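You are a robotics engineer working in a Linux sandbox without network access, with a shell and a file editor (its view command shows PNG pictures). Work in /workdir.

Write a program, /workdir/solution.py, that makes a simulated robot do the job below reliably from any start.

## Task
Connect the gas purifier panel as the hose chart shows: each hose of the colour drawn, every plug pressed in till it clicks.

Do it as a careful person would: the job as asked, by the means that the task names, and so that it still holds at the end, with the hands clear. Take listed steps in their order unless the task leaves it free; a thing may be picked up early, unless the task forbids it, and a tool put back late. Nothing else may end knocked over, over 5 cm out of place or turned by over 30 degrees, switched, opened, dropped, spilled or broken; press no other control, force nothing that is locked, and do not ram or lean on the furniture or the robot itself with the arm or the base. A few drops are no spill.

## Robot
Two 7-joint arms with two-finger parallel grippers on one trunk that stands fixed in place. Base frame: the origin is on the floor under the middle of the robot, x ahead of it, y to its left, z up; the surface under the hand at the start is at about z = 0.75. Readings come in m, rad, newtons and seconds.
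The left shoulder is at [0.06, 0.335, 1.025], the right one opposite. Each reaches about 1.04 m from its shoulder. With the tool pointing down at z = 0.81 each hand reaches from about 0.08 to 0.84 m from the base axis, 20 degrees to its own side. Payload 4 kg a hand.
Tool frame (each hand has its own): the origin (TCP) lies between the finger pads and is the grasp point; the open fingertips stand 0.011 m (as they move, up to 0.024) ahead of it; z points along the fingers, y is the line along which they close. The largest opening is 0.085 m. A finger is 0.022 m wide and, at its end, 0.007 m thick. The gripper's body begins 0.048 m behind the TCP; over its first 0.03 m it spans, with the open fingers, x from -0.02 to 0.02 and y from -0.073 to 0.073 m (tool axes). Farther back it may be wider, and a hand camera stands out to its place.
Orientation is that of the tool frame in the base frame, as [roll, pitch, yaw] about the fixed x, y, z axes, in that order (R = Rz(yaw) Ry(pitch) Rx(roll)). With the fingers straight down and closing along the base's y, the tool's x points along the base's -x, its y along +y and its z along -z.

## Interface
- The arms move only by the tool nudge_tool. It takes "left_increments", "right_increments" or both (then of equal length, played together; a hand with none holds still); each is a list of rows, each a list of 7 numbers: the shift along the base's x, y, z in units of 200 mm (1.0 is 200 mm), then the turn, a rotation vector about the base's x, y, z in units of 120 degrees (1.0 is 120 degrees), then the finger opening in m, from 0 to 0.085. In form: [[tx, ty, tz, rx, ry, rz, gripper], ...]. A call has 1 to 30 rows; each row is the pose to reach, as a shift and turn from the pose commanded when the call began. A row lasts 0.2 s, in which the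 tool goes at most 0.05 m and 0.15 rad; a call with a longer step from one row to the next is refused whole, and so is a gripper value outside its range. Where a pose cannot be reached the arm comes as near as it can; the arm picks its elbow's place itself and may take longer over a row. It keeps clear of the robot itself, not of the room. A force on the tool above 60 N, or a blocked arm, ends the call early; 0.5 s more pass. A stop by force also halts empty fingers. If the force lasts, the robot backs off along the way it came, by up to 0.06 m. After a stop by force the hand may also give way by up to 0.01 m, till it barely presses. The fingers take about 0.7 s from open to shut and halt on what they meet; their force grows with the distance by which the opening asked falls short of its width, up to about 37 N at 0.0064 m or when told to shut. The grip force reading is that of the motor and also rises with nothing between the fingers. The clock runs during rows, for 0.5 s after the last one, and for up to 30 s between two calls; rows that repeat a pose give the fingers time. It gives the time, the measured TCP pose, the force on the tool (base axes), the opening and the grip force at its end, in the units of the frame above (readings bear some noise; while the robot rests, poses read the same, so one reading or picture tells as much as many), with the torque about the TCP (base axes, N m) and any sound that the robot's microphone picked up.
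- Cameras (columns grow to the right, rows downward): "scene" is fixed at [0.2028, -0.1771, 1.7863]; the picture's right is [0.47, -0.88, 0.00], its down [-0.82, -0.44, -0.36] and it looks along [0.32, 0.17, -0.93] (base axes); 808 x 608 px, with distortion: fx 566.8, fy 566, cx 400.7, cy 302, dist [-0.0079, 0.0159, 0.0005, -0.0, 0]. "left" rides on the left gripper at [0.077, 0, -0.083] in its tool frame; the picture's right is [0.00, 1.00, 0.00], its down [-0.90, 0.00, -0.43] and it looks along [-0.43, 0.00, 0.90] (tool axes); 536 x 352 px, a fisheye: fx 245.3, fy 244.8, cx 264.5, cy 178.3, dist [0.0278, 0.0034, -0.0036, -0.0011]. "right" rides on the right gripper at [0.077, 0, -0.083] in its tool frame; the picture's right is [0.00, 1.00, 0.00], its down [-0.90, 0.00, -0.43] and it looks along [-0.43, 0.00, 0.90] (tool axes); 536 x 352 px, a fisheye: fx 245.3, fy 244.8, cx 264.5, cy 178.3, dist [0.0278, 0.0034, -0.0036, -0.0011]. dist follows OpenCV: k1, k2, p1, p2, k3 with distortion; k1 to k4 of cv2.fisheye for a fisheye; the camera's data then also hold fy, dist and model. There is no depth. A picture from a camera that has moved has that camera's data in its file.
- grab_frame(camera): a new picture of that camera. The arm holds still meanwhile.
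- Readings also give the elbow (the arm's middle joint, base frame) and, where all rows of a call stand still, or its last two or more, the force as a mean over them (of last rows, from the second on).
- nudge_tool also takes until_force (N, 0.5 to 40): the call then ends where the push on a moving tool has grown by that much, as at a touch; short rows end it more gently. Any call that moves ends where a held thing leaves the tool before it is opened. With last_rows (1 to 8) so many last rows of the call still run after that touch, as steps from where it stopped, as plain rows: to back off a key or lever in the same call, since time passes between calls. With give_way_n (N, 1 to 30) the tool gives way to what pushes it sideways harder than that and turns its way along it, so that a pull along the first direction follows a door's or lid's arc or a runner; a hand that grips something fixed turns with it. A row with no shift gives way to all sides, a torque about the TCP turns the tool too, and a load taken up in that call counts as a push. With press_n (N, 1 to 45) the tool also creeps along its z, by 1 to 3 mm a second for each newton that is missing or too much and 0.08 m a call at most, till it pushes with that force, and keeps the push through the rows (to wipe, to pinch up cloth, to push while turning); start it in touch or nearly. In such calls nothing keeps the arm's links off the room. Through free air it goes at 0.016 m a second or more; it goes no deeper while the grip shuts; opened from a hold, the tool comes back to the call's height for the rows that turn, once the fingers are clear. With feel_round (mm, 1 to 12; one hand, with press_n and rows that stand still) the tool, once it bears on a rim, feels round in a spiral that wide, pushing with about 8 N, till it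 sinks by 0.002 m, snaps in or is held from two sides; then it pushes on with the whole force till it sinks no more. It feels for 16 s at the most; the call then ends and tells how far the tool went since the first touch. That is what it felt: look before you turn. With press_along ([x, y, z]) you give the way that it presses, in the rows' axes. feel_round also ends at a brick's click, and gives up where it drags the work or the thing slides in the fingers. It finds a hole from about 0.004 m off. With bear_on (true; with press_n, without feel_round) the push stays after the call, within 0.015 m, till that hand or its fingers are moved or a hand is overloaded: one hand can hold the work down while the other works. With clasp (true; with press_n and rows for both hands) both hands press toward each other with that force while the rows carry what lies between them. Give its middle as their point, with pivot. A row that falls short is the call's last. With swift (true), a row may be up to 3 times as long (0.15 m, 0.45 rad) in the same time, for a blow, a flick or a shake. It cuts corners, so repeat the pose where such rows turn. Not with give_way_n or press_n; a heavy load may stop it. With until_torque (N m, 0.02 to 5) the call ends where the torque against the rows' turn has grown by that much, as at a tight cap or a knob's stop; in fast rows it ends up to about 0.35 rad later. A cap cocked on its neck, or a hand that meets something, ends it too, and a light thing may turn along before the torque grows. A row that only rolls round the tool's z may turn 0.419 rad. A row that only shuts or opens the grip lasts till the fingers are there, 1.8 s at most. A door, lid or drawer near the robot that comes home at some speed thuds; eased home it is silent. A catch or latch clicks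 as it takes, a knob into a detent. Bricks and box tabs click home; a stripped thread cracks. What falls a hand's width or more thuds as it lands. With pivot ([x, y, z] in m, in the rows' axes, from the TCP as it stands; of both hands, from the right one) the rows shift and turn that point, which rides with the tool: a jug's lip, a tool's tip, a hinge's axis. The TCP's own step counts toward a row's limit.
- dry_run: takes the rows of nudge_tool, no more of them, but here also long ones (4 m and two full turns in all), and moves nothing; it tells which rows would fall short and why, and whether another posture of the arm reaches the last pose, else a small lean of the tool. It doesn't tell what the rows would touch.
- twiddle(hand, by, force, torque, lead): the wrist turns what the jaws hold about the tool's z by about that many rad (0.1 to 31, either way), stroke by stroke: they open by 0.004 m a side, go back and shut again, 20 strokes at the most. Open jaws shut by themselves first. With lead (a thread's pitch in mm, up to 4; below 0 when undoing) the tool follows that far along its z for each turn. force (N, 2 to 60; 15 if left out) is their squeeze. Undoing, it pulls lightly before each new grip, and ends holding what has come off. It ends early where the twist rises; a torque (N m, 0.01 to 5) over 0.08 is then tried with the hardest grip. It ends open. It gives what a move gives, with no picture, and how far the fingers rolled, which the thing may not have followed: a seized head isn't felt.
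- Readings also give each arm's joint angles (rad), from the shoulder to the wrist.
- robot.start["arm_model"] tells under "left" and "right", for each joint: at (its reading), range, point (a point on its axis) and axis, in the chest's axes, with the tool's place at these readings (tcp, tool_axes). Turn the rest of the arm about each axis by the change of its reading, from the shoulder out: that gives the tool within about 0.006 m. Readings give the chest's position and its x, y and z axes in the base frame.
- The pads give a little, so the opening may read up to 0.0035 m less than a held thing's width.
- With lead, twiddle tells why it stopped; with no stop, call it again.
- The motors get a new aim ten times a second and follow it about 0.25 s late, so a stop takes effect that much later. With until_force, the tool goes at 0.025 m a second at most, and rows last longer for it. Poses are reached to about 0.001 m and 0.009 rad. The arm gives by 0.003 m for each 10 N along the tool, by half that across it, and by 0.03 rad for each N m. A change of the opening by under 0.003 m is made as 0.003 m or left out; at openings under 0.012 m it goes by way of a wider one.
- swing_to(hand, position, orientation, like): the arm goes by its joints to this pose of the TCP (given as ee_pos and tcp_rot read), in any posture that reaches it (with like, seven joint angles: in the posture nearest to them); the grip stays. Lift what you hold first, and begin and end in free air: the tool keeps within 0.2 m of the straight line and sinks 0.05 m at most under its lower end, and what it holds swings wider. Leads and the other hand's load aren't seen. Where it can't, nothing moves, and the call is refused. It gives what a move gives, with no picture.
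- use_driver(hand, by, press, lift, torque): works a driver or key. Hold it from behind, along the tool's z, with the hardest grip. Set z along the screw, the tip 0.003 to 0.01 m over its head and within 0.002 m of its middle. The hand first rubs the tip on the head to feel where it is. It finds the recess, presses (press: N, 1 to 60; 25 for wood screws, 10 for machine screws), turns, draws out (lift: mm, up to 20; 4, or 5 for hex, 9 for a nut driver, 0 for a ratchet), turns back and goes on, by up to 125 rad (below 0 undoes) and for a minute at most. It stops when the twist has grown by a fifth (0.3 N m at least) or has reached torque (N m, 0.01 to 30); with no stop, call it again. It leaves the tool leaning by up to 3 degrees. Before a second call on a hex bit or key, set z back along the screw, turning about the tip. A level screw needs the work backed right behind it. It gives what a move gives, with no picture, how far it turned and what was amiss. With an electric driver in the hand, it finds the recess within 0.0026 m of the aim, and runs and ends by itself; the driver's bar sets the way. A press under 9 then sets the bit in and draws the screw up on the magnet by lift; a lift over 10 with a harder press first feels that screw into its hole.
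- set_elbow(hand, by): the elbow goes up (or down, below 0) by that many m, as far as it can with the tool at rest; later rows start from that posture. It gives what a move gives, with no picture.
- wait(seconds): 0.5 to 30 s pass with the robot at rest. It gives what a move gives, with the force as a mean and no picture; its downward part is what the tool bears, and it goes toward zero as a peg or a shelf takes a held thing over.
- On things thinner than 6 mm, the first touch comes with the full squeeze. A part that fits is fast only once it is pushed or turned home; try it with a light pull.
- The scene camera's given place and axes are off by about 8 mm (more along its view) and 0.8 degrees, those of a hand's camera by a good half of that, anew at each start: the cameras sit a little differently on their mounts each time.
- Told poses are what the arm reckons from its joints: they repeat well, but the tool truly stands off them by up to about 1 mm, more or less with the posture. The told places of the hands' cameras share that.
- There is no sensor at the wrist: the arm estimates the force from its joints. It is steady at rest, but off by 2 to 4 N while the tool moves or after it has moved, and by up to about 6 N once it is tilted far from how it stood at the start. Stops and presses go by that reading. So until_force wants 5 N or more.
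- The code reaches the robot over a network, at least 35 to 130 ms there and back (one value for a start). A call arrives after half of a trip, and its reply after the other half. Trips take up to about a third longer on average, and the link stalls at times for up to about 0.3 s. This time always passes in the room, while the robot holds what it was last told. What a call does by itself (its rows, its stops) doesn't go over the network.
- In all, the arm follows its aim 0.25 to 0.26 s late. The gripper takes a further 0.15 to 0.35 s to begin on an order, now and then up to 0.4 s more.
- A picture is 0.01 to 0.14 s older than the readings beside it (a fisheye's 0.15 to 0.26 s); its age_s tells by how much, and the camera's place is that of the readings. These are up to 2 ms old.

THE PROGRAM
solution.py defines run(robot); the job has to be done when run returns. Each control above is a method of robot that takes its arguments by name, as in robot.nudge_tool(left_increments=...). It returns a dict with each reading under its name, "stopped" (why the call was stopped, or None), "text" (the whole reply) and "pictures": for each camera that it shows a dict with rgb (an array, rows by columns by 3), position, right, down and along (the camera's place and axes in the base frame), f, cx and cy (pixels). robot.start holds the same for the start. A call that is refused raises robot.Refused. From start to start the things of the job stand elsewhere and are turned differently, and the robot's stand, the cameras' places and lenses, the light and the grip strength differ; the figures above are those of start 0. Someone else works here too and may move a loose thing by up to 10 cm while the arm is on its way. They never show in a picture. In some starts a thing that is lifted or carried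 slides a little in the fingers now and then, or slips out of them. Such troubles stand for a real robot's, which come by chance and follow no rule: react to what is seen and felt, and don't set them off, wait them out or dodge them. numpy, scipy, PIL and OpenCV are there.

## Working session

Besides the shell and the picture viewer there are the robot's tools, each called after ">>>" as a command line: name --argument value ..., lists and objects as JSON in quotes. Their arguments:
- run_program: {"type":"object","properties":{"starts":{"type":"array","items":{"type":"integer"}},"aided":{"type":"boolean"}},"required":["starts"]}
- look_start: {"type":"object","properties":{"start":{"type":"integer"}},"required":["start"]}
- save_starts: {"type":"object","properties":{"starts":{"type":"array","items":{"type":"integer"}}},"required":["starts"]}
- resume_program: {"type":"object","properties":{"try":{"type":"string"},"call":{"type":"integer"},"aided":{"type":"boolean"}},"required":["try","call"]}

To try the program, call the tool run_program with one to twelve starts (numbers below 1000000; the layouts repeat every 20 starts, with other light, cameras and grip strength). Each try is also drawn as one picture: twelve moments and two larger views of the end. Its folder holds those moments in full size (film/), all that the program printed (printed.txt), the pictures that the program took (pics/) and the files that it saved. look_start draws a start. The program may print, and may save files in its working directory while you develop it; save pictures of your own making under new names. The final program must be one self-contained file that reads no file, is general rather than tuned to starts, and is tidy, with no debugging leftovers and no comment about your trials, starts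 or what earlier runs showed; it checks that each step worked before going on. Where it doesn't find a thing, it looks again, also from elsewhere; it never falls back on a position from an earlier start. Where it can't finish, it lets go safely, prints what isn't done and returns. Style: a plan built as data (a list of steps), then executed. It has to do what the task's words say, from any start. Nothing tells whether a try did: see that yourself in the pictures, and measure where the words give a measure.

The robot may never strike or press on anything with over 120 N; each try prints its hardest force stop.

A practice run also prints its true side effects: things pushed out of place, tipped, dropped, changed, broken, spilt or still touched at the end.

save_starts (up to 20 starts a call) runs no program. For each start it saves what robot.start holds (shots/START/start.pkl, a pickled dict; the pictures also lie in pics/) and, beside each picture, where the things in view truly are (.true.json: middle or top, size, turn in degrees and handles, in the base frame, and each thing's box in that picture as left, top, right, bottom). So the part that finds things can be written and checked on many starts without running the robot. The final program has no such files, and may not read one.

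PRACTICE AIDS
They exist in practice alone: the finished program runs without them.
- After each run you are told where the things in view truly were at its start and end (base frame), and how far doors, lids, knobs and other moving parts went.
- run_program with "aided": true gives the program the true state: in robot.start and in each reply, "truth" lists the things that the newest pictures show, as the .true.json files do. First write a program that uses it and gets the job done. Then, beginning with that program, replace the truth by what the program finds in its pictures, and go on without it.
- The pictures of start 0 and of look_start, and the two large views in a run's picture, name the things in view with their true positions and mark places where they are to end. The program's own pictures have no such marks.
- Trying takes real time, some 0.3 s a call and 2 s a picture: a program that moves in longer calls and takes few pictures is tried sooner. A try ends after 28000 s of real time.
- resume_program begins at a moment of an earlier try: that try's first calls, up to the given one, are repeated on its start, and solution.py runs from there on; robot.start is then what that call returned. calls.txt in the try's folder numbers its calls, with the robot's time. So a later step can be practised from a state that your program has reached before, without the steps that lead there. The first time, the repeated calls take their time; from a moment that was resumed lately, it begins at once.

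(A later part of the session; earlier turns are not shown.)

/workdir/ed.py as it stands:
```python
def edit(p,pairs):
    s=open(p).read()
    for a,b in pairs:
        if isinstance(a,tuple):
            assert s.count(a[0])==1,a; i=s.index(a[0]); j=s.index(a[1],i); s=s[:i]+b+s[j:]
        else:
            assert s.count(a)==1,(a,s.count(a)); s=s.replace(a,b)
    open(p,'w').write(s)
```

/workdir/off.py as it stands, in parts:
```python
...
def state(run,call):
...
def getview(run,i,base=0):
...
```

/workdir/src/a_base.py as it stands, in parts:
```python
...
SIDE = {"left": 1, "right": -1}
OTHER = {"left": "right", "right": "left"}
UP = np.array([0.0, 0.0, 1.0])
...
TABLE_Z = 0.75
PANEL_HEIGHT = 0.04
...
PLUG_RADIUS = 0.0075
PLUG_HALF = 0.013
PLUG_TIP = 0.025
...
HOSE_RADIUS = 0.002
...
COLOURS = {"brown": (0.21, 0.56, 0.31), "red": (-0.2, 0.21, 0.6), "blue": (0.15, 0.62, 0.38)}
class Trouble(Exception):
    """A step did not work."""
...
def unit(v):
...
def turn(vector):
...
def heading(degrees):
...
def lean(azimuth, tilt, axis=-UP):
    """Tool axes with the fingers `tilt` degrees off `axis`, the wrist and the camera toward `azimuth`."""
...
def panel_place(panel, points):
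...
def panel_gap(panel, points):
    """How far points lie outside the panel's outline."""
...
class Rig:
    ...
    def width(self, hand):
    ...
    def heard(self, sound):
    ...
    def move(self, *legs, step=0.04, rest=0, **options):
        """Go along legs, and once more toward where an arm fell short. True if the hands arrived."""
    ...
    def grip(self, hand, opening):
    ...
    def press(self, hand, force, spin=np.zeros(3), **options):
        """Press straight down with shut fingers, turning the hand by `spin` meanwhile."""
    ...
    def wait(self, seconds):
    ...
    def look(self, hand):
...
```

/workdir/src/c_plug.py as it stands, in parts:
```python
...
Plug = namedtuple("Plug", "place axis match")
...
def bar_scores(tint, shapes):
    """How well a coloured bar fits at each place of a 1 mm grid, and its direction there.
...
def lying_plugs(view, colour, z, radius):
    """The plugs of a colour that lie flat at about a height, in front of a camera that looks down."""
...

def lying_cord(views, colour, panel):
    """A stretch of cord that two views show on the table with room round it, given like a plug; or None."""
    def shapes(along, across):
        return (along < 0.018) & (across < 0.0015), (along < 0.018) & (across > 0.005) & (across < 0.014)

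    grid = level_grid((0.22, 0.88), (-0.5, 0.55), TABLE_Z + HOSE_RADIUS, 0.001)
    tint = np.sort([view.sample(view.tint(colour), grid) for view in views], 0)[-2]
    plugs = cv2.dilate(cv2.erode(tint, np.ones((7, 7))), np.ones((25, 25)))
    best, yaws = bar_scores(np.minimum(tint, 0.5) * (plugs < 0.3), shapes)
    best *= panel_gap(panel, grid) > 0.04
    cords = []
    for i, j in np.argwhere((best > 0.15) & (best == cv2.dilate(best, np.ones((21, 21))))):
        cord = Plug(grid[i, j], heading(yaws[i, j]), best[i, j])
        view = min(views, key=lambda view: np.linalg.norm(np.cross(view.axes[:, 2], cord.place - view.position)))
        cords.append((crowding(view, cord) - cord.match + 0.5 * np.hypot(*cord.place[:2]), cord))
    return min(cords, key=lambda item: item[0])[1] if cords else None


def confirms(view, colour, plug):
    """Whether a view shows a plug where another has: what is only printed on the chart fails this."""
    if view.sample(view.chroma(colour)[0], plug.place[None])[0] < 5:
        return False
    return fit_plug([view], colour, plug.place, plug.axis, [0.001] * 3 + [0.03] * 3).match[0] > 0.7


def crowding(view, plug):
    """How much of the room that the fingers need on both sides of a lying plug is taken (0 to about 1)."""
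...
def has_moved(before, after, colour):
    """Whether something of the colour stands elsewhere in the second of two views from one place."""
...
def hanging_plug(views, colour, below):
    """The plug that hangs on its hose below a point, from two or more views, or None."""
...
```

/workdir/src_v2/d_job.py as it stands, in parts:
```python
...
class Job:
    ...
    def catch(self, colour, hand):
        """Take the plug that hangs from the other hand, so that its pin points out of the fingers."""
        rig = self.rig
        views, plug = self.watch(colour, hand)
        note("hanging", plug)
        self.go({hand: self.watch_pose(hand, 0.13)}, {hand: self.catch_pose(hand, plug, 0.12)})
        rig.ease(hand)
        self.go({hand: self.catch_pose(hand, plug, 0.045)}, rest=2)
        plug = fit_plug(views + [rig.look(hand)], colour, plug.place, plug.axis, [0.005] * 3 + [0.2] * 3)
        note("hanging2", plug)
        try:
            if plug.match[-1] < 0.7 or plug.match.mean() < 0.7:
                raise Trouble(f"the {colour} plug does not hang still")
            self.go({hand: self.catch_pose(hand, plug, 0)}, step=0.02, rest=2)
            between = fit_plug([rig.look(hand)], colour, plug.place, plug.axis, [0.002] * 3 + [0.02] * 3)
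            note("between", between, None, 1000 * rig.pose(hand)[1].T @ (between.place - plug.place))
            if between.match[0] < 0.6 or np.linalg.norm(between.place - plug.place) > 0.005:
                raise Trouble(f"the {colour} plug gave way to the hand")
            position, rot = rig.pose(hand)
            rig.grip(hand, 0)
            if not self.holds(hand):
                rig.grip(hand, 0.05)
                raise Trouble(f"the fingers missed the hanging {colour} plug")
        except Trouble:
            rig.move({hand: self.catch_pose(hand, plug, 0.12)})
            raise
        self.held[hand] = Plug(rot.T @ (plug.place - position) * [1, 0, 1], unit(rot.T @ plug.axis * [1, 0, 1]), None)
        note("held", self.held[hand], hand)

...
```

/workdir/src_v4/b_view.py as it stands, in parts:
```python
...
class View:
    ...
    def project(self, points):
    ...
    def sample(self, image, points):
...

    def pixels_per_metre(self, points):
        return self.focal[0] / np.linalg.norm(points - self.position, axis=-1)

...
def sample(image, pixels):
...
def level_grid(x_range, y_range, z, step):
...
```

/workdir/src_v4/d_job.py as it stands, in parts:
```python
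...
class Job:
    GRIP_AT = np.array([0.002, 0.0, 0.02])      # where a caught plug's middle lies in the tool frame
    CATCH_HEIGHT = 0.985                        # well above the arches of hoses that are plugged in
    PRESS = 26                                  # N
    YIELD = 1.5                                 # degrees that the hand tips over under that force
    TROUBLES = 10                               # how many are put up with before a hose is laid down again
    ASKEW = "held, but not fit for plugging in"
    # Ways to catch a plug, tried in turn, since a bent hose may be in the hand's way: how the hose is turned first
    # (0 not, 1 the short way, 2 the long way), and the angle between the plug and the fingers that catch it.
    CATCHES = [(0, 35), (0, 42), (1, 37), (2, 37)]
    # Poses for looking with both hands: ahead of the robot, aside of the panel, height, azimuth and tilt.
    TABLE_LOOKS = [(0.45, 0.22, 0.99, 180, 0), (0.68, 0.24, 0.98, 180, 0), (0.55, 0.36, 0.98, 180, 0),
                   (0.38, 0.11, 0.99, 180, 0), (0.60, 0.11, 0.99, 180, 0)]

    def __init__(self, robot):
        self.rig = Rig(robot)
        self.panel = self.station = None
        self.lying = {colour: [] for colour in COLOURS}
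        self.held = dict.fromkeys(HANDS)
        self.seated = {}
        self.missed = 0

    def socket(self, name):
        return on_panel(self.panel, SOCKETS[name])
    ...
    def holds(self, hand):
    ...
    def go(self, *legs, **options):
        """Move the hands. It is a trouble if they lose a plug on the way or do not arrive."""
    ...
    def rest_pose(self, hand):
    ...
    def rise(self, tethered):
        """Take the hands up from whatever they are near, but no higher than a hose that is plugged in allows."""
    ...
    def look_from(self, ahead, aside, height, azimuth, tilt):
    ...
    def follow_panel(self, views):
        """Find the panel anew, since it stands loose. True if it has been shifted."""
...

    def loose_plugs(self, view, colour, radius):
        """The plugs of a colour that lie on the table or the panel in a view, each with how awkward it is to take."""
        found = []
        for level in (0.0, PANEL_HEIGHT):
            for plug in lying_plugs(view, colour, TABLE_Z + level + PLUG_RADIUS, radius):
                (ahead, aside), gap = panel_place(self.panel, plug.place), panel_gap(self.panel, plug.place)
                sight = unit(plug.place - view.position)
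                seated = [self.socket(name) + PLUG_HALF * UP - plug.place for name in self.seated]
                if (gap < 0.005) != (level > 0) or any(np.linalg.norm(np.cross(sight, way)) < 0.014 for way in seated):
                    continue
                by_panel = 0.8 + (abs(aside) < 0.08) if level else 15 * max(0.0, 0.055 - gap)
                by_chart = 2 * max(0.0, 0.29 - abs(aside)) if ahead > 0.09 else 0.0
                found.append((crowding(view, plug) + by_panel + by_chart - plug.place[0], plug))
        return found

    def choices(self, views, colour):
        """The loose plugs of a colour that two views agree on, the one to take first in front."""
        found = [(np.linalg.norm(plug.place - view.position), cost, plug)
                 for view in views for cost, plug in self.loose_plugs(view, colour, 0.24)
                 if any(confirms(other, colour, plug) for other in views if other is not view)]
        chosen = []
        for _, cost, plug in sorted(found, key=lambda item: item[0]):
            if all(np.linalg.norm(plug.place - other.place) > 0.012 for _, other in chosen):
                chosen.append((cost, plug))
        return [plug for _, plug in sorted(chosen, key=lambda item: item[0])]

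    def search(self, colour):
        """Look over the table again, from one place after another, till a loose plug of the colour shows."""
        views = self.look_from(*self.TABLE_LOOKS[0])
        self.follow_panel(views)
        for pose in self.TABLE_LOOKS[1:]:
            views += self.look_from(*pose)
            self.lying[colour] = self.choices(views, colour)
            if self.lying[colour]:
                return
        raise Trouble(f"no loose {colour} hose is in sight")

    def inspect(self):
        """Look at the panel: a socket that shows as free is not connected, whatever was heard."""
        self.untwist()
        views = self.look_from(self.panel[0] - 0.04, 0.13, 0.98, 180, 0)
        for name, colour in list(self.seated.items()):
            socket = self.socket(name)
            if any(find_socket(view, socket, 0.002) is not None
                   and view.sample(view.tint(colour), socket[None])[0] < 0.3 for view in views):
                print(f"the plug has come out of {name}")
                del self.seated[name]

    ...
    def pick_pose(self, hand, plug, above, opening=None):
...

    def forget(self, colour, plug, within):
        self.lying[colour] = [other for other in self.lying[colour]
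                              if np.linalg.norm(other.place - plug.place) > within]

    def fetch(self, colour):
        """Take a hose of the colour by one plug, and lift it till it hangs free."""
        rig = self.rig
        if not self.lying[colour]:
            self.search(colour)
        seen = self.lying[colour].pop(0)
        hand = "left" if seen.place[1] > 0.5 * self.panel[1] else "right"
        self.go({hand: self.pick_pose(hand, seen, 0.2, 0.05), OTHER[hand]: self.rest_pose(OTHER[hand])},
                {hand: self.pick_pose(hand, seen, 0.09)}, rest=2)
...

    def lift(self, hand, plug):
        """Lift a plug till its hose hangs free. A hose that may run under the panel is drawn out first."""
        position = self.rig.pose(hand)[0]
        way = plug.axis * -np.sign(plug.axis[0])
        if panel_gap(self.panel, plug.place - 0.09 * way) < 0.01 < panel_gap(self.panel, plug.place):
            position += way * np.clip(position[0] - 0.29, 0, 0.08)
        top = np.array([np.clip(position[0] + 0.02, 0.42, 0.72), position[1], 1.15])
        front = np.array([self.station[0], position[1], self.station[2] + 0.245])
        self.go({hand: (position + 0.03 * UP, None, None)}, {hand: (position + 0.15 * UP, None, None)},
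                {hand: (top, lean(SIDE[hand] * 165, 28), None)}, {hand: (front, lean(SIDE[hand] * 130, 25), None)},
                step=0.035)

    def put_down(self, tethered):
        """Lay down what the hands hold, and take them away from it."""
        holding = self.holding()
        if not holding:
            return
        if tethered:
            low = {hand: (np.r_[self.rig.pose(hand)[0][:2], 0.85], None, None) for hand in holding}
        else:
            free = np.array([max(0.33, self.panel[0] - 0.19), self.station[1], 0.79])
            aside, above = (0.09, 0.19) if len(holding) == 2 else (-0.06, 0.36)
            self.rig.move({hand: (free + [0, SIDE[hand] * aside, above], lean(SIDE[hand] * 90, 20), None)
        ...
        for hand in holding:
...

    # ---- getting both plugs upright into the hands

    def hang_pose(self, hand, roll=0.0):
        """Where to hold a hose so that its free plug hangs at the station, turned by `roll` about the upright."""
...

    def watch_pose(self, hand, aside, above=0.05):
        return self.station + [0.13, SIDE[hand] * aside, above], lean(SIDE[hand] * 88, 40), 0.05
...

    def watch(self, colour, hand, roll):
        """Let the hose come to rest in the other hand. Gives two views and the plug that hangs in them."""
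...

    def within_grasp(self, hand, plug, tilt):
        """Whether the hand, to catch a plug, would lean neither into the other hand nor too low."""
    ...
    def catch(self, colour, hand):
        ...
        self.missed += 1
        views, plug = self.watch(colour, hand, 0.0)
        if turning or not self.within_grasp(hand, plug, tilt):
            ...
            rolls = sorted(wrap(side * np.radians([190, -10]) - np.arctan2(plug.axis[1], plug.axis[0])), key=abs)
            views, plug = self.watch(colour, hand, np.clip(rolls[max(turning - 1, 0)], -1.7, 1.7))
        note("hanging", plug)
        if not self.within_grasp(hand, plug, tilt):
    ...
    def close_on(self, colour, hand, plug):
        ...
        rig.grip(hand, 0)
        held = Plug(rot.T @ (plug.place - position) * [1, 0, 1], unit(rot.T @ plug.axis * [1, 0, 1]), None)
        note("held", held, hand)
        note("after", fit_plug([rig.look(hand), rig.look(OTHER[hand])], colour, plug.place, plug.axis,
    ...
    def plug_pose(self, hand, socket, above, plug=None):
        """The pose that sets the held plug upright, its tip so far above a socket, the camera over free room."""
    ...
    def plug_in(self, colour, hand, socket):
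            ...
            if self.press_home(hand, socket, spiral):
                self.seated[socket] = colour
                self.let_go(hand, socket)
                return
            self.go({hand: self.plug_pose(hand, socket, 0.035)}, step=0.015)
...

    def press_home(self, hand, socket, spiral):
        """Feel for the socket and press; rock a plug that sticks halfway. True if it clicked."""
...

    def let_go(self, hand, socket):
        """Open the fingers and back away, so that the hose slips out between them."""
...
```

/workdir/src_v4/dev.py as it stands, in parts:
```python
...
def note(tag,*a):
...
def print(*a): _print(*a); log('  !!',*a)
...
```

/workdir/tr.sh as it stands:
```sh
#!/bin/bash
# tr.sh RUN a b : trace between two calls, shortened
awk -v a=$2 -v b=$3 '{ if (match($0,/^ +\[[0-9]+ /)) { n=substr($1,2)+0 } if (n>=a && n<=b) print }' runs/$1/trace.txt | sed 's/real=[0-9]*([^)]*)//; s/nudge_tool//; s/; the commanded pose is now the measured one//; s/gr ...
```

View /workdir/v/m.png

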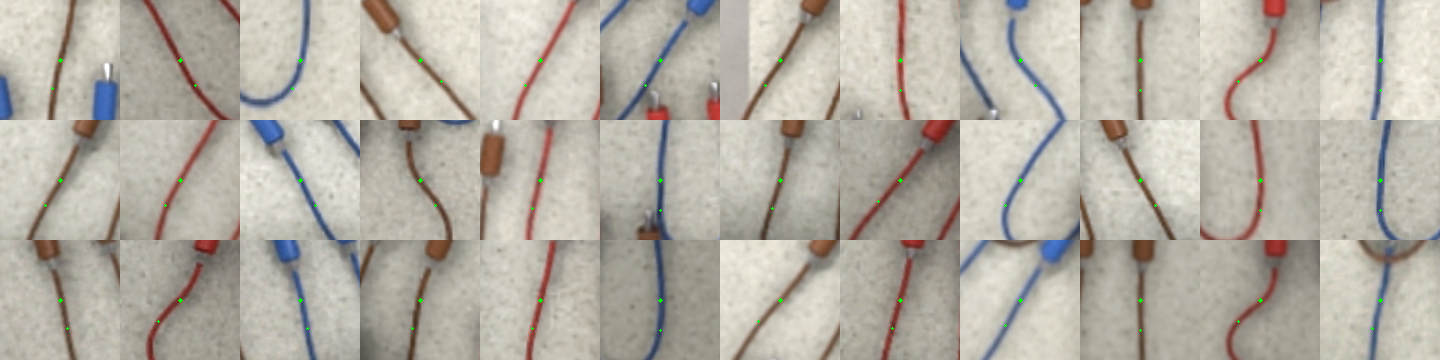

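```bash
cd /workdir && python3 - <<'E'
from ed import edit
edit('src/c_plug.py',[
('''def lying_cord(views, colour, panel):
    """A stretch of cord that two views show on the table with room round it, given like a plug; or None."""
''','''def lying_cord(views, colour, panel):
    """A stretch of cord that lies on the table with room round it, given like a plug; or None.

    The views come in pairs from one distance ahead. Two pairs have to agree, which a hose in the air fails.
    """
'''),
('''    tint = np.sort([view.sample(view.tint(colour), grid) for view in views], 0)[-2]
''','''    tints = np.array([view.sample(view.tint(colour), grid) for view in views])
    tint = np.sort(np.maximum(tints[::2], tints[1::2]), 0)[-2]
'''),
('''    best *= panel_gap(panel, grid) > 0.04
''','''    ahead, aside = np.moveaxis(panel_place(panel, grid), 2, 0)
    best *= (panel_gap(panel, grid) > 0.04) & ((ahead < 0.09) | (abs(aside) > 0.29))
'''),
('(best > 0.15)','(best > 0.2)'),
('''        view = min(views, key=lambda view: np.linalg.norm(np.cross(view.axes[:, 2], cord.place - view.position)))
        cords.append((crowding(view, cord) - cord.match + 0.5 * np.hypot(*cord.place[:2]), cord))
''','''        view = views[tints[:, i, j].argmax()]
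        cords.append((crowding(view, cord) - cord.match + 0.5 * np.hypot(*cord.place[:2]), cord))
'''),
])
edit('src/d_job.py',[
('''        self.missed = 0

    def socket''','''        self.fumbled = self.missed = 0

    def socket'''),
(('    def loose_plugs','    def choices'),'''    def finger_room(self, plug):
        """The place along a plug on the table where the fingers get down beside the panel, or None."""
        fingers = np.array([along * plug.axis + across * np.cross(UP, plug.axis)
                            for along in (-0.013, 0, 0.013) for across in (-0.027, -0.012, 0.012, 0.027)])
        places = [plug.place + shift * plug.axis for shift in (0, 0.005, -0.005, 0.01, -0.01, 0.016, -0.016)]
        return next((place for place in places if panel_gap(self.panel, place + fingers).min() > 0.002), None)

    def loose_plugs(self, view, colour, radius):
        """The plugs of a colour that lie on the table or the panel in a view, each with how awkward it is to take."""
        found = []
        for level in (0.0, PANEL_HEIGHT):
            for plug in lying_plugs(view, colour, TABLE_Z + level + PLUG_RADIUS, radius):
                (ahead, aside), gap = panel_place(self.panel, plug.place), panel_gap(self.panel, plug.place)
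                sight = unit(plug.place - view.position)
                seated = [self.socket(name) + PLUG_HALF * UP - plug.place for name in self.seated]
                if any(np.linalg.norm(np.cross(sight, way)) < 0.014 for way in seated):
                    continue
                if gap > 0.005 if level else self.finger_room(plug) is None:
                    continue
                by_panel = 0.8 + (abs(aside) < 0.08) if level else 15 * max(0.0, 0.055 - gap)
                by_chart = 2 * max(0.0, 0.29 - abs(aside)) if ahead > 0.09 else 0.0
                found.append((crowding(view, plug) + by_panel + by_chart - plug.place[0], plug))
        return found

'''),
(('    def search','    def inspect'),'''    def search(self, colour):
        """Look over the table again, from one place after another, till a plug of the colour shows that can be had."""
        views = self.look_from(*self.TABLE_LOOKS[0])
        self.follow_panel(views)
        for pose in self.TABLE_LOOKS[1:]:
            views += self.look_from(*pose)
            if self.fumbled < self.FUMBLES:
                self.lying[colour] = self.choices(views, colour)
            if self.lying[colour]:
                return
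        self.fumbled = 0
        cord = lying_cord(views, colour, self.panel)
        note("cord", cord)
        if cord is not None:
            self.rearrange(cord)
        raise Trouble(f"no {colour} plug lies free")

'''),
('''    ASKEW = "held''','''    FUMBLES = 3                                 # how often the fingers may miss before a hose is taken by its cord
    ASKEW = "held'''),
(('    def fetch','    def lift'),'''    def hover(self, plug):
        """Bring the nearer hand over something that lies, and the other one out of the way. Gives that hand."""
        hand = "left" if plug.place[1] > 0.5 * self.panel[1] else "right"
        self.go({hand: self.pick_pose(hand, plug, 0.2, 0.05), OTHER[hand]: self.rest_pose(OTHER[hand])},
                {hand: self.pick_pose(hand, plug, 0.09)}, rest=2)
        return hand

    def pinch(self, hand, plug):
        """Come down gently round something that lies, and shut the fingers."""
        rig = self.rig
        self.go({hand: self.pick_pose(hand, plug, 0.06, 0.023)}, {hand: self.pick_pose(hand, plug, 0.045)}, step=0.02)
        rig.move({hand: self.pick_pose(hand, plug, 0)}, step=0.005, until_force=12)
        if rig.pose(hand)[0][2] > self.pick_pose(hand, plug, 0.008)[0][2]:
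            raise Trouble("something is in the way of the fingers")
        rig.grip(hand, 0)

    def fetch(self, colour):
        """Take a hose of the colour by one plug, and lift it till it hangs free."""
        if not self.lying[colour]:
            self.search(colour)
        seen = self.lying[colour].pop(0)
        hand = self.hover(seen)
        self.fumbled += 1
        near = [(cost + 5 * apart, plug) for cost, plug in self.loose_plugs(self.rig.look(hand), colour, 0.12)
                for apart in [np.linalg.norm(plug.place - seen.place)]
                if apart < (0.035 if plug.match[0] > 0.9 else 0.012)]
        if not near:
            self.lying[colour] = []
            raise Trouble(f"the {colour} plug is no longer where it was")
        plug = min(near, key=lambda item: item[0])[1]
        note("lying", plug)
        place = self.finger_room(plug)
        self.pinch(hand, plug if place is None else plug._replace(place=place))
        if not self.holds(hand):
            self.rig.grip(hand, 0.03)
            raise Trouble(f"the fingers missed the {colour} plug")
        self.held[hand] = self.ASKEW
        self.lying[colour] = [other for other in self.lying[colour] if np.linalg.norm(other.place - plug.place) > 0.055]
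        self.fumbled = self.missed = 0
        self.lift(hand, plug)

    def rearrange(self, cord):
        """Take a hose by its cord and lay it out afresh."""
        cord = cord._replace(place=cord.place + 0.004 * UP)
        hand = self.hover(cord)
        self.pinch(hand, cord)
        note("pinched", self.rig.width(hand))
        self.lift(hand, cord)
        self.lay_out([hand])

'''),
(('    def forget','    def hover'),''),
(('    def put_down','    # ---- getting both'),'''    def lay_out(self, hands):
        """Lay a hose down along the free strip of table in front of the panel."""
        free = np.array([max(0.31, self.panel[0] - 0.21), self.station[1], 0.79])
        aside, above = (0.09, 0.19) if len(hands) == 2 else (-0.06, 0.36)
        self.rig.move({hand: (free + [0, SIDE[hand] * aside, above], lean(SIDE[hand] * 90, 20), None)
                       for hand in hands})
        self.lower({hand: free + [0, SIDE[hand] * 0.1, 0] for hand in hands})

    def lower(self, places):
        """Lower what the hands hold, let go of it and rise."""
        self.rig.move({hand: (place, None, None) for hand, place in places.items()}, step=0.02, until_force=15)
        for hand in places:
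            self.rig.grip(hand, 0.05)
        self.rise(False)

    def put_down(self, tethered):
        holding = self.holding()
        if holding and tethered:
            self.lower({hand: np.r_[self.rig.pose(hand)[0][:2], 0.85] for hand in holding})
        elif holding:
            self.lay_out(holding)

'''),
(('    def hang_pose','    def watch_pose'),'''    def hang_pose(self, hand, roll=0.0, droop=None):
        """Where to hold a hose, turned by `roll`, so that its free plug hangs at the station, `droop` from the hand."""
        if droop is None:
            aside, below = (0.074, 0.245) if self.held[hand] is self.ASKEW else (0.051, 0.215)
            droop = -aside * heading(SIDE[hand] * 110) - below * UP
        return self.station - turn(UP * roll) @ droop, lean(SIDE[hand] * 115, 28) @ turn(-UP * roll), None

'''),
(('    def watch(','    def within_grasp'),'''    def still_view(self, colour, hand):
        """Wait till the hose has stopped swinging. Gives the hand's view of it."""
        self.rig.wait(4)
        view = self.rig.look(hand)
        for _ in range(5):
            self.rig.wait(0.7)
            before, view = view, self.rig.look(hand)
            note("still", np.sum(abs(cv2.GaussianBlur(view.tint(colour) - before.tint(colour), (0, 0), 1)) > 0.4))
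            if not has_moved(before, view, colour):
                break
            self.rig.wait(2)
            view = self.rig.look(hand)
        return view

    def watch(self, colour, hand, roll=0.0, droop=None):
        """Let the hose come to rest in the other hand. Gives two views and the plug that hangs in them."""
        rig, holder = self.rig, OTHER[hand]
        usual, rot, _ = self.hang_pose(holder, roll, droop)
        position = usual
        for attempt in range(1, 5):
            self.go({holder: (position, rot, None), hand: self.watch_pose(hand, 0.14)},
                    {hand: self.watch_pose(hand, 0.035)})
            views = [self.still_view(colour, hand), rig.look(holder)]
            plug = hanging_plug(views, colour, position)
            if plug is None:
                self.go({hand: self.watch_pose(hand, 0.14, 0.09)}, rest=2)
                views[1] = rig.look(hand)
                plug = hanging_plug(views, colour, position)
            if plug is None:
                # The hose may lie over this hand, or hang out of sight toward the robot.
                rig.move({hand: self.watch_pose(hand, 0.3, 0.02)}, until_force=10)
                position = usual + attempt * np.array([0.02, 0, 0.01])
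            elif np.linalg.norm(plug.place - self.station) > 0.045:
                position = position + self.station - plug.place
            else:
                return views, plug
        self.put_down(False)
        raise Trouble(f"no {colour} plug is to be seen hanging")

'''),
('self.watch(colour, hand, 0.0)','self.watch(colour, hand)'),
('''            views, plug = self.watch(colour, hand, np.clip(rolls[max(turning - 1, 0)], -1.7, 1.7))
''','''            views, plug = self.watch(colour, hand, np.clip(rolls[max(turning - 1, 0)], -1.7, 1.7),
                                     plug.place - rig.pose(OTHER[hand])[0])
'''),
('''        held = Plug(rot.T @ (plug.place - position) * [1, 0, 1], unit(rot.T @ plug.axis * [1, 0, 1]), None)
''','''        aside = np.cross(plug.axis, np.cross(between.place - plug.place, plug.axis))
        held = Plug(rot.T @ (plug.place + 0.7 * aside - position) * [1, 0, 1], unit(rot.T @ plug.axis * [1, 0, 1]), None)
'''),
('''                self.seated[socket] = colour
''','''                self.seated[socket] = colour
                self.press_after(hand, socket)
'''),
(('    def press_home','    def let_go'),'''    def depth(self, hand, socket):
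        """How far the hand has sunk since the pin's tip was level with the socket."""
        return self.plug_pose(hand, socket, 0)[0][2] - self.rig.pose(hand)[0][2]

    def press_home(self, hand, socket, spiral):
        """Feel for the socket and press; rock a plug that sticks halfway. True if it clicked."""
        rig = self.rig
        rig.press(hand, self.PRESS, feel_round=spiral)
        for degrees in (5, 4, -13, -5):
            position, rot = rig.pose(hand)
            note("pressed", round(1000 * self.depth(hand, socket), 1), rig.reading.get("heard"))
            if rig.heard("snap") or not 0.004 < self.depth(hand, socket) < 0.016 or not self.holds(hand):
                break
            rig.press(hand, self.PRESS, rot[:, 1] * np.radians(degrees), pivot=list(self.socket(socket) - position))
        return rig.heard("snap")

    def press_after(self, hand, socket):
        """Press once more, since a plug clicks before it is quite home. Fingers that have slid down grip anew first."""
        slid = self.depth(hand, socket) - (PLUG_TIP - PLUG_HALF)
        if slid > 0.0015:
            self.rig.grip(hand, 0.022)
            self.rig.move({hand: (self.rig.pose(hand)[0] + (slid + 0.002) * UP, None, None)})
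            self.rig.grip(hand, 0)
        self.rig.press(hand, self.PRESS)
        note("pressed-after", round(1000 * slid, 1), round(1000 * self.depth(hand, socket), 1))

'''),
])
E
./mk.sh ''; python3 names.py | grep -v "unused local"
cat > t_cord2.py <<'E'
from off import *
for run,idx in (('027_start59',(299,300,302,303,311,312)),('027_start45',(460,461,463,464)),('027_start45',(517,518,520,521)),('026_start56',(647,648,650,651)),('027_start48',(409,410,412,413))):
    vs=[getview(run,i) for i in idx[:4]]; P=state(run,idx[0])['panel']
    print(run,[(c,None if cd is None else (cd.place[:2].round(3).tolist(),round(float(cd.match),2))) for c in COLOURS for cd in [lying_cord(vs,c,P)]])
    j=Job.__new__(Job); j.panel=P; j.seated=state(run,idx[0])['seated']
    print('   ',[(c,p.place.round(3).tolist(),None if j.finger_room(p) is None else round(1000*float((j.finger_room(p)-p.place)@p.axis))) for c in COLOURS for p in j.choices(vs,c)])
E
python3 t_cord2.py
```

```text
unused globals {'traceback', 'run', 'os', '_'}
unused Recorder __getattr__
027_start59 [('brown', ([0.719, 0.4], 0.26)), ('red', ([0.688, 0.354], 0.48)), ('blue', ([0.533, 0.275], 0.45))]
    [('red', [0.7, -0.245, 0.757], 0), ('red', [0.7, -0.205, 0.757], 0), ('red', [0.613, 0.37, 0.758], 0), ('red', [0.619, 0.41, 0.758], 0), ('blue', [0.467, -0.123, 0.757], -10)]
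027_start45 [('brown', None), ('red', ([0.585, -0.197], 0.31)), ('blue', ([0.512, -0.189], 0.26))]
    [('red', [0.426, -0.091, 0.758], -5)]
027_start45 [('brown', None), ('red', ([0.585, -0.197], 0.23)), ('blue', ([0.512, -0.196], 0.29))]
    [('red', [0.348, -0.047, 0.757], 0), ('red', [0.405, -0.073, 0.757], 0)]
026_start56 [('brown', None), ('red', None), ('blue', None)]
    [('blue', [0.467, -0.175, 0.797], None)]
027_start48 [('brown', ([0.655, 0.277], 0.23)), ('red', ([0.652, 0.316], 0.36)), ('blue', None)]
    [('red', [0.563, 0.272, 0.757], 0), ('red', [0.558, 0.31, 0.757], 0)]
```

```bash
cd /workdir && python3 - <<'E'
from ed import edit
edit('src/c_plug.py',[
(('def lying_cord','def confirms('),'''def lying_cord(views, colour, panel):
    """A stretch of cord that most views show on the table, with room round it, given like a plug; or None."""
    def shapes(along, across):
        return (along < 0.018) & (across < 0.0015), (along < 0.018) & (across > 0.005) & (across < 0.014)

    grid = level_grid((0.22, 0.88), (-0.5, 0.55), TABLE_Z + HOSE_RADIUS, 0.001)
    tints = np.array([view.sample(view.tint(colour) * (view.hue_of() == colour), grid) for view in views])
    shown = np.array([view.shows(grid) for view in views])
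    count = shown.sum(0)
    tint = np.take_along_axis(np.sort(tints * shown, 0), len(views) - 1 - count[None] // 2, 0)[0] * (count > 1)
    plugs = cv2.dilate(cv2.erode(tint, np.ones((7, 7))), np.ones((25, 25)))
    best, yaws = bar_scores(np.minimum(tint, 0.5) * (plugs < 0.3), shapes)
    ahead, aside = np.moveaxis(panel_place(panel, grid), 2, 0)
    best *= (panel_gap(panel, grid) > 0.04) & ((ahead < 0.09) | (abs(aside) > 0.29))
    cords = []
    for i, j in np.argwhere((best > 0.2) & (best == cv2.dilate(best, np.ones((21, 21))))):
        cord = Plug(grid[i, j], heading(yaws[i, j]), best[i, j])
        view = views[tints[:, i, j].argmax()]
        cords.append((crowding(view, cord) - cord.match + 0.5 * np.hypot(*cord.place[:2]), cord))
    return min(cords, key=lambda item: item[0])[1] if cords else None


'''),
("view.tint(colour) * (view.hue_of() == colour)","view.tint(colour)"),
])
edit('src/b_view.py',[
('''    def pixels_per_metre''','''    def shows(self, points):
        """Which points lie near the camera and in the part of its picture that the fingers leave free."""
        right, down = np.moveaxis((self.project(points) - self.centre) / self.focal, -1, 0)
        return (abs(down + 0.28) < 0.4) & (np.hypot(right, down) < 1) & (self.pixels_per_metre(points) > 560)

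    def pixels_per_metre'''),
])
E
sed -i 's/if k!=.rig. else {a/if k!="rig" else {a/' src/dev.py; ./mk.sh '
RESUME=("027_start59",405); STOP=12
def EXPERIMENT(job):
    job.fumbled=3
    try: job.search("blue")
    except Trouble as e: print(e)
    job.connect("blue","DUST OUT","FLAME")
    for p in Job.TABLE_LOOKS: job.look_from(*p)
    print(job.open_ends(SOCKETS))
'; python3 t_cord2.py | grep -v "^  "
```

```text
027_start59 [('brown', None), ('red', None), ('blue', None)]
027_start45 [('brown', None), ('red', ([0.312, 0.028], 0.41)), ('blue', None)]
027_start45 [('brown', None), ('red', None), ('blue', None)]
026_start56 [('brown', None), ('red', None), ('blue', None)]
027_start48 [('brown', None), ('red', None), ('blue', None)]
```

>>> resume_program --try "027_start59" --call 405 --aided true

```text
start 59: the program ran to its end; ended at 785 s after 124 calls; force stops 0; side effects: none; picture: runs/029_start59/film.png
truly, at the start (base frame, m): brown gas hose middle [0.501, 0.24, 0.753]; brown hose plug middle [0.424, 0.277, 0.757], turned -102.0 degrees; brown hose plug middle [0.416, 0.238, 0.757], turned -102.0 degrees; brown gas hose middle [0.47, -0.167, 0.753]; brown hose plug middle [0.412, -0.104, 0.757], turned -124.0 degrees; brown hose plug middle [0.39, -0.138, 0.757], turned -124.0 degrees; brown gas hose middle [0.855, -0.253, 0.755]; brown hose plug middle [0.773, -0.228, 0.758], turned -93.0 degrees; brown hose plug middle [0.771, -0.269, 0.757], turned -94.0 degrees; red gas hose middle [0.695, 0.378, 0.753]; red hose plug middle [0.616, 0.41, 0.757], turned -99.0 degrees; red hose plug middle [0.61, 0.371, 0.757], turned -99.0 degrees; red gas hose middle [0.78, -0.225, 0.753]; red hose plug middle [0.697, -0.203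, 0.757], turned -91.0 degrees; red hose plug middle [0.697, -0.243, 0.757], turned -92.0 degrees; blue gas hose middle [0.81, 0.343, 0.753]
truly, at the end (base frame, m): brown gas hose middle [0.667, 0.048, 0.842]; brown hose plug middle [0.655, 0.14, 0.801], turned -168.0 degrees; brown hose plug middle [0.612, -0.019, 0.801], turned -15.0 degrees; brown gas hose middle [0.62, 0.169, 0.881]; brown hose plug middle [0.603, 0.137, 0.801], turned -24.0 degrees; brown hose plug middle [0.639, 0.211, 0.801], turned 168.0 degrees; brown gas hose middle [0.702, -0.043, 0.836]; brown hose plug middle [0.664, -0.016, 0.801], turned -106.0 degrees; brown hose plug middle [0.656, -0.088, 0.801], turned 12.0 degrees; red gas hose middle [0.695, 0.378, 0.753]; red hose plug middle [0.616, 0.41, 0.758], turned -99.0 degrees; red hose plug middle [0.61, 0.371, 0.758], turned -99.0 degrees; red gas hose middle [0.78, -0.228, 0.753]; red hose plug middle [0.697, -0.203, 0.758], turned -91.0 degrees; red hose plug middle [0.698, -0.244, 0.758], turned -94.0 degrees; blue gas hose middle [0.516, 0.167, 0.879]
no blue plug lies free
DUST OUT to FLAME: the blue plug gave way to the hand
['HYDROGEN', 'CARBON IN', 'CARBON OUT', 'FUEL']
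```

```bash
cd /workdir && ls && wc -l src/*.py && ./tr.sh 029_start59 0 80 160 | head -100
```

```text
__pycache__
betw.py
bt.py
bt2.py
cal6.pkl
cam.py
catches.py
e1.py
ed.py
ev.py
ex_shake.py
exp.py
fin.py
geo.py
kin.py
kin2.py
kink.py
lay.py
lib.py
mk.sh
mont.py
moved.py
names.py
off.py
pics
pl.py
post.py
presses.py
pv.py
pz.py
reach.py
runs
short.py
shots
slips.py
smoke.py
solution.py
src
src_v1
src_v2
src_v3
src_v4
start0
stats.py
sw.py
t.py
t2.py
t_cord.py
t_cord2.py
t_follow.py
t_hi.py
t_multi.py
t_refit.py
t_sock.py
tab.py
tl.py
tr.sh
tri.py
v
zt.py
  272 src/a_base.py
  167 src/b_view.py
  179 src/c_plug.py
  612 src/d_job.py
   55 src/dev.py
   25 src/rec.py
 1310 total
[1  t=608.9  l:[0.45, 0.277, 0.99] w=0.0852 F=[-1.0, 2.2, -0.3] r:[0.451, -0.162, 0.99] w=0.0852 F=[0.3, -0.3, -0.1]  ]
[2 pic left ]
[3 pic right ]
## follow [0.582      0.056      0.79       0.05235988] 0.669669 [0.58192973 0.05704611 0.79       0.05441287] [0.58236242 0.05762671 0.79       0.05265556]
[4  t=612.0  l:[0.68, 0.298, 0.98] w=0.0852 F=[-1.1, 1.4, 0.2] r:[0.68, -0.182, 0.98] w=0.0852 F=[-0.8, 0.3, -0.4]  ]
[5 pic left ]
[6 pic right ]
[7  t=614.5  l:[0.55, 0.418, 0.981] w=0.0852 F=[-1.9, 0.2, 0.4] r:[0.55, -0.302, 0.98] w=0.0852 F=[0.6, -0.2, -0.3]  ]
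[8 pic left ]
[9 pic right ]
[10  t=617.3  l:[0.38, 0.168, 0.99] w=0.0852 F=[-1.1, 2.4, -0.2] r:[0.38, -0.053, 0.99] w=0.0852 F=[0.1, -0.1, -0.1]  ]
[11 pic left ]
[12 pic right ]
[13  t=619.8  l:[0.6, 0.168, 0.99] w=0.0852 F=[-1.2, 1.1, -0.1] r:[0.6, -0.053, 0.99] w=0.0852 F=[-0.4, -1.6, -0.7]  ]
[14 pic left ]
[15 pic right ]
## cord [0.448, -0.161, 0.752] tilt 90.0 0.38999998569488525  
[16  t=624.8  l:[0.44, 0.277, 1.02] w=0.0503 F=[-1.0, 1.2, -1.0] r:[0.448, -0.16, 0.864] w=0.05 F=[0.0, -0.6, 0.9]  ]
[17  t=626.0  r:[0.448, -0.162, 0.818] w=0.0231 F=[0.9, 0.1, -0.5]  ]
[18  t=628.4  r:[0.448, -0.16, 0.775] w=0.0231 F=[0.6, -0.5, 0.5]  ]
[19  t=629.6  r:[0.448, -0.16, 0.775] w=0.0027 F=[0.5, -0.6, 0.5]  ]
## pinched 0.0027
[20  t=634.1  r:[0.43, -0.23, 1.23] w=0.0027 F=[-0.4, -0.8, -0.6]  ]
[21  t=637.3  r:[0.373, 0.09, 1.149] w=0.0027 F=[0.3, 0.3, 0.1]  ]
[22  t=653.8  r:[0.372, -0.069, 0.79] w=0.0027 F=[0.6, -0.4, -0.1]  ]
[23  t=655.4  r:[0.372, -0.069, 0.79] w=0.05 F=[1.0, -1.2, 0.2]  ]
[24  t=657.7  r:[0.372, -0.087, 0.98] w=0.05 F=[-0.2, 0.3, -1.9]  ]
!! no blue plug lies free
== checkpoint 429 step 0 {'left': None, 'right': None} 8 [[-1.3, 0.4, -1.7, 2.0, -2.6, -0.9, -0.1], [-0.6, 0.7, -1.6, 1.9, -2.5, -1.0, 0.3]]
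[25  t=661.3  l:[0.45, 0.278, 0.99] w=0.0852 F=[-1.1, -0.2, -0.3] r:[0.45, -0.162, 0.99] w=0.0852 F=[-0.1, 1.0, -1.2]  ]
[26 pic left ]
[27 pic right ]
## follow [0.582      0.058      0.79       0.05235988] 0.6796354 [0.58213214 0.05716756 0.79       0.05407311] [0.58236242 0.05762671 0.79       0.05265556]
[28  t=665.1  l:[0.68, 0.297, 0.98] w=0.0852 F=[-1.2, 1.4, -0.6] r:[0.68, -0.182, 0.981] w=0.0852 F=[0.2, -1.0, 0.2]  ]
[29 pic left ]
[30 pic right ]
[31  t=670.2  l:[0.44, 0.278, 1.02] w=0.0503 F=[-0.1, 1.5, -0.6] r:[0.373, 0.005, 0.865] w=0.05 F=[-0.1, 0.9, -0.7]  ]
[32 pic right ]
## lying [0.371, 0.006, 0.757] tilt 90.0 [0.88]  
[33  t=671.7  r:[0.37, 0.005, 0.821] w=0.0231 F=[0.2, 0.4, 0.1]  ]
[34  t=674.3  r:[0.37, 0.006, 0.775] w=0.0231 F=[-0.4, 0.5, 0.5]  ]
[35  t=675.5  r:[0.37, 0.006, 0.775] w=0.0148 F=[-0.5, 0.5, 0.5]  ]
[36  t=680.2  r:[0.43, 0.005, 1.23] w=0.0148 F=[0.6, -0.9, 0.5]  ]
== checkpoint 441 step 0 {'left': None, 'right': 'askew'} 8 [[-1.3, 0.4, -1.7, 2.0, -2.7, -0.9, -0.1], [-0.1, 0.3, -1.2, 1.2, -2.8, -1.4, -0.1]]
[37  t=683.2  l:[0.561, 0.066, 1.034] w=0.0503 F=[-0.1, 1.0, -0.3] r:[0.405, -0.037, 1.23] w=0.0148 F=[1.3, -0.7, -1.5]  ]
[38 wait t=687.8   ]
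[39 pic left ]
[40 wait t=689.2   ]
[41 pic left ]
## still 0
[42 pic right ]
## hanging [0.453, 0.031, 0.993] tilt 8.3 [1.0, 1.0]  
[43  t=692.0  l:[0.427, 0.157, 1.016] w=0.0503 F=[-0.6, 2.5, 0.1]  ]
[44  t=693.4  l:[0.441, 0.084, 1.012] w=0.0503 F=[-1.3, 3.7, -1.4]  ]
[45 pic left ]
## hanging2 [0.452, 0.031, 0.993] tilt 3.2 [0.9, 1.0, 1.0]  
[46  t=695.3  l:[0.45, 0.041, 1.01] w=0.0503 F=[-1.1, 3.1, -0.2]  ]
[47 pic left ]
[48 pic right ]
## between [0.455, 0.023, 0.993] tilt 2.1 [0.95, 1.0]   [-6.0, 1.2, 5.1]
[49  t=696.8  l:[0.428, 0.159, 1.004] w=0.0503 F=[-0.5, -1.9, -0.7]  ]
!! DUST OUT to FLAME: the blue plug gave way to the hand
== checkpoint 454 step 0 {'left': None, 'right': 'askew'} 8 [[-1.0, 0.9, -1.8, 2.0, -2.5, -0.8, 0.5], [-0.5, 0.5, -1.8, 1.3, -2.7, -1.4, 0.1]]
[50  t=698.8  l:[0.561, 0.066, 1.035] w=0.0503 F=[-0.4, 1.1, 0.7] r:[0.405, -0.038, 1.23] w=0.0148 F=[0.0, -1.3, -0.4]  ]
[51 wait t=703.4   ]
[52 pic left ]
[53 wait t=704.9   ]
[54 pic left ]
## still 0
[55 pic right ]
## hanging [0.449, 0.026, 0.991] tilt 7.8 [1.0, 1.0]  
[56  t=707.4  l:[0.424, 0.155, 1.009] w=0.0503 F=[-0.2, 1.2, -0.1]  ]
[57  t=708.8  l:[0.438, 0.081, 1.009] w=0.0503 F=[-1.2, 1.8, -0.1]  ]
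[58 pic left ]
## hanging2 [0.449, 0.025, 0.991] tilt 3.5 [0.95, 1.0, 1.0]  
[59  t=710.7  l:[0.447, 0.037, 1.006] w=0.0503 F=[-1.1, 1.3, -0.2]  ]
[60 pic left ]
[61 pic right ]
## between [0.449, 0.026, 0.991] tilt 3.1 [0.95, 1.0]   [0.1, 0.5, -0.9]
[62  t=712.5  l:[0.447, 0.037, 1.006] w=0.0148 F=[-1.0, 1.4, -0.2]  ]
## held [0.449, 0.026, 0.991] tilt 3.4 None inhand [2.4, 0.0, 18.8] 41.8 
[63 pic left ]
[64 pic right ]
## after [0.451, 0.026, 0.991] tilt 1.7 [0.81, 0.64]  
[65 pic left ]
## slide [0.449, 0.026, 0.991] tilt 3.4 None inhand [2.4, 0.0, 18.8] 41.8  slide -0.1 far 5.4 match 0.90
[66  t=714.2  l:[0.43, 0.072, 1.026] w=0.0148 F=[0.4, 1.2, -1.9] r:[0.43, -0.088, 1.155] w=0.0148 F=[2.9, 0.9, 0.5]  ]
== checkpoint 471 step 0 {'left': 'along', 'right': 'askew'} 8 [[-0.7, 0.7, -1.6, 1.9, -2.5, -0.8, 0.3], [-0.7, 0.6, -1.8, 1.6, -2.6, -1.2, 0.1]]
[67  t=715.8  l:[0.412, 0.08, 1.2] w=0.0148 F=[-1.5, 1.2, -2.7] r:[0.429, -0.059, 1.045] w=0.0148 F=[1.4, -1.9, 1.5]  ]
[68  t=717.2  r:[0.429, -0.059, 1.045] w=0.0503 F=[0.9, -1.3, 1.3]  ]
[69  t=718.2  r:[0.421, -0.129, 1.066] w=0.0503 F=[0.2, -1.3, 1.6]  ]
== checkpoint 474 step 0 {'left': 'along', 'right': None} 8 [[-0.7, 0.5, -1.9, 1.5, -2.7, -1.3, 0.1], [-0.9, 0.8, -1.8, 1.8, -2.5, -1.1, 0.3]]
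[70  t=720.3  l:[0.412, 0.079, 1.2] w=0.0148 F=[-0.1, -0.3, -2.6] r:[0.56, -0.004, 1.035] w=0.0503 F=[-0.7, 0.7, -0.4]  ]
[71 wait t=724.9   ]
[72 pic right ]
[73 wait t=726.3   ]
[74 pic right ]
## still 0
[75 pic left ]
## hanging [0.429, 0.027, 1.0] tilt 6.3 [0.95, 1.0]  
```

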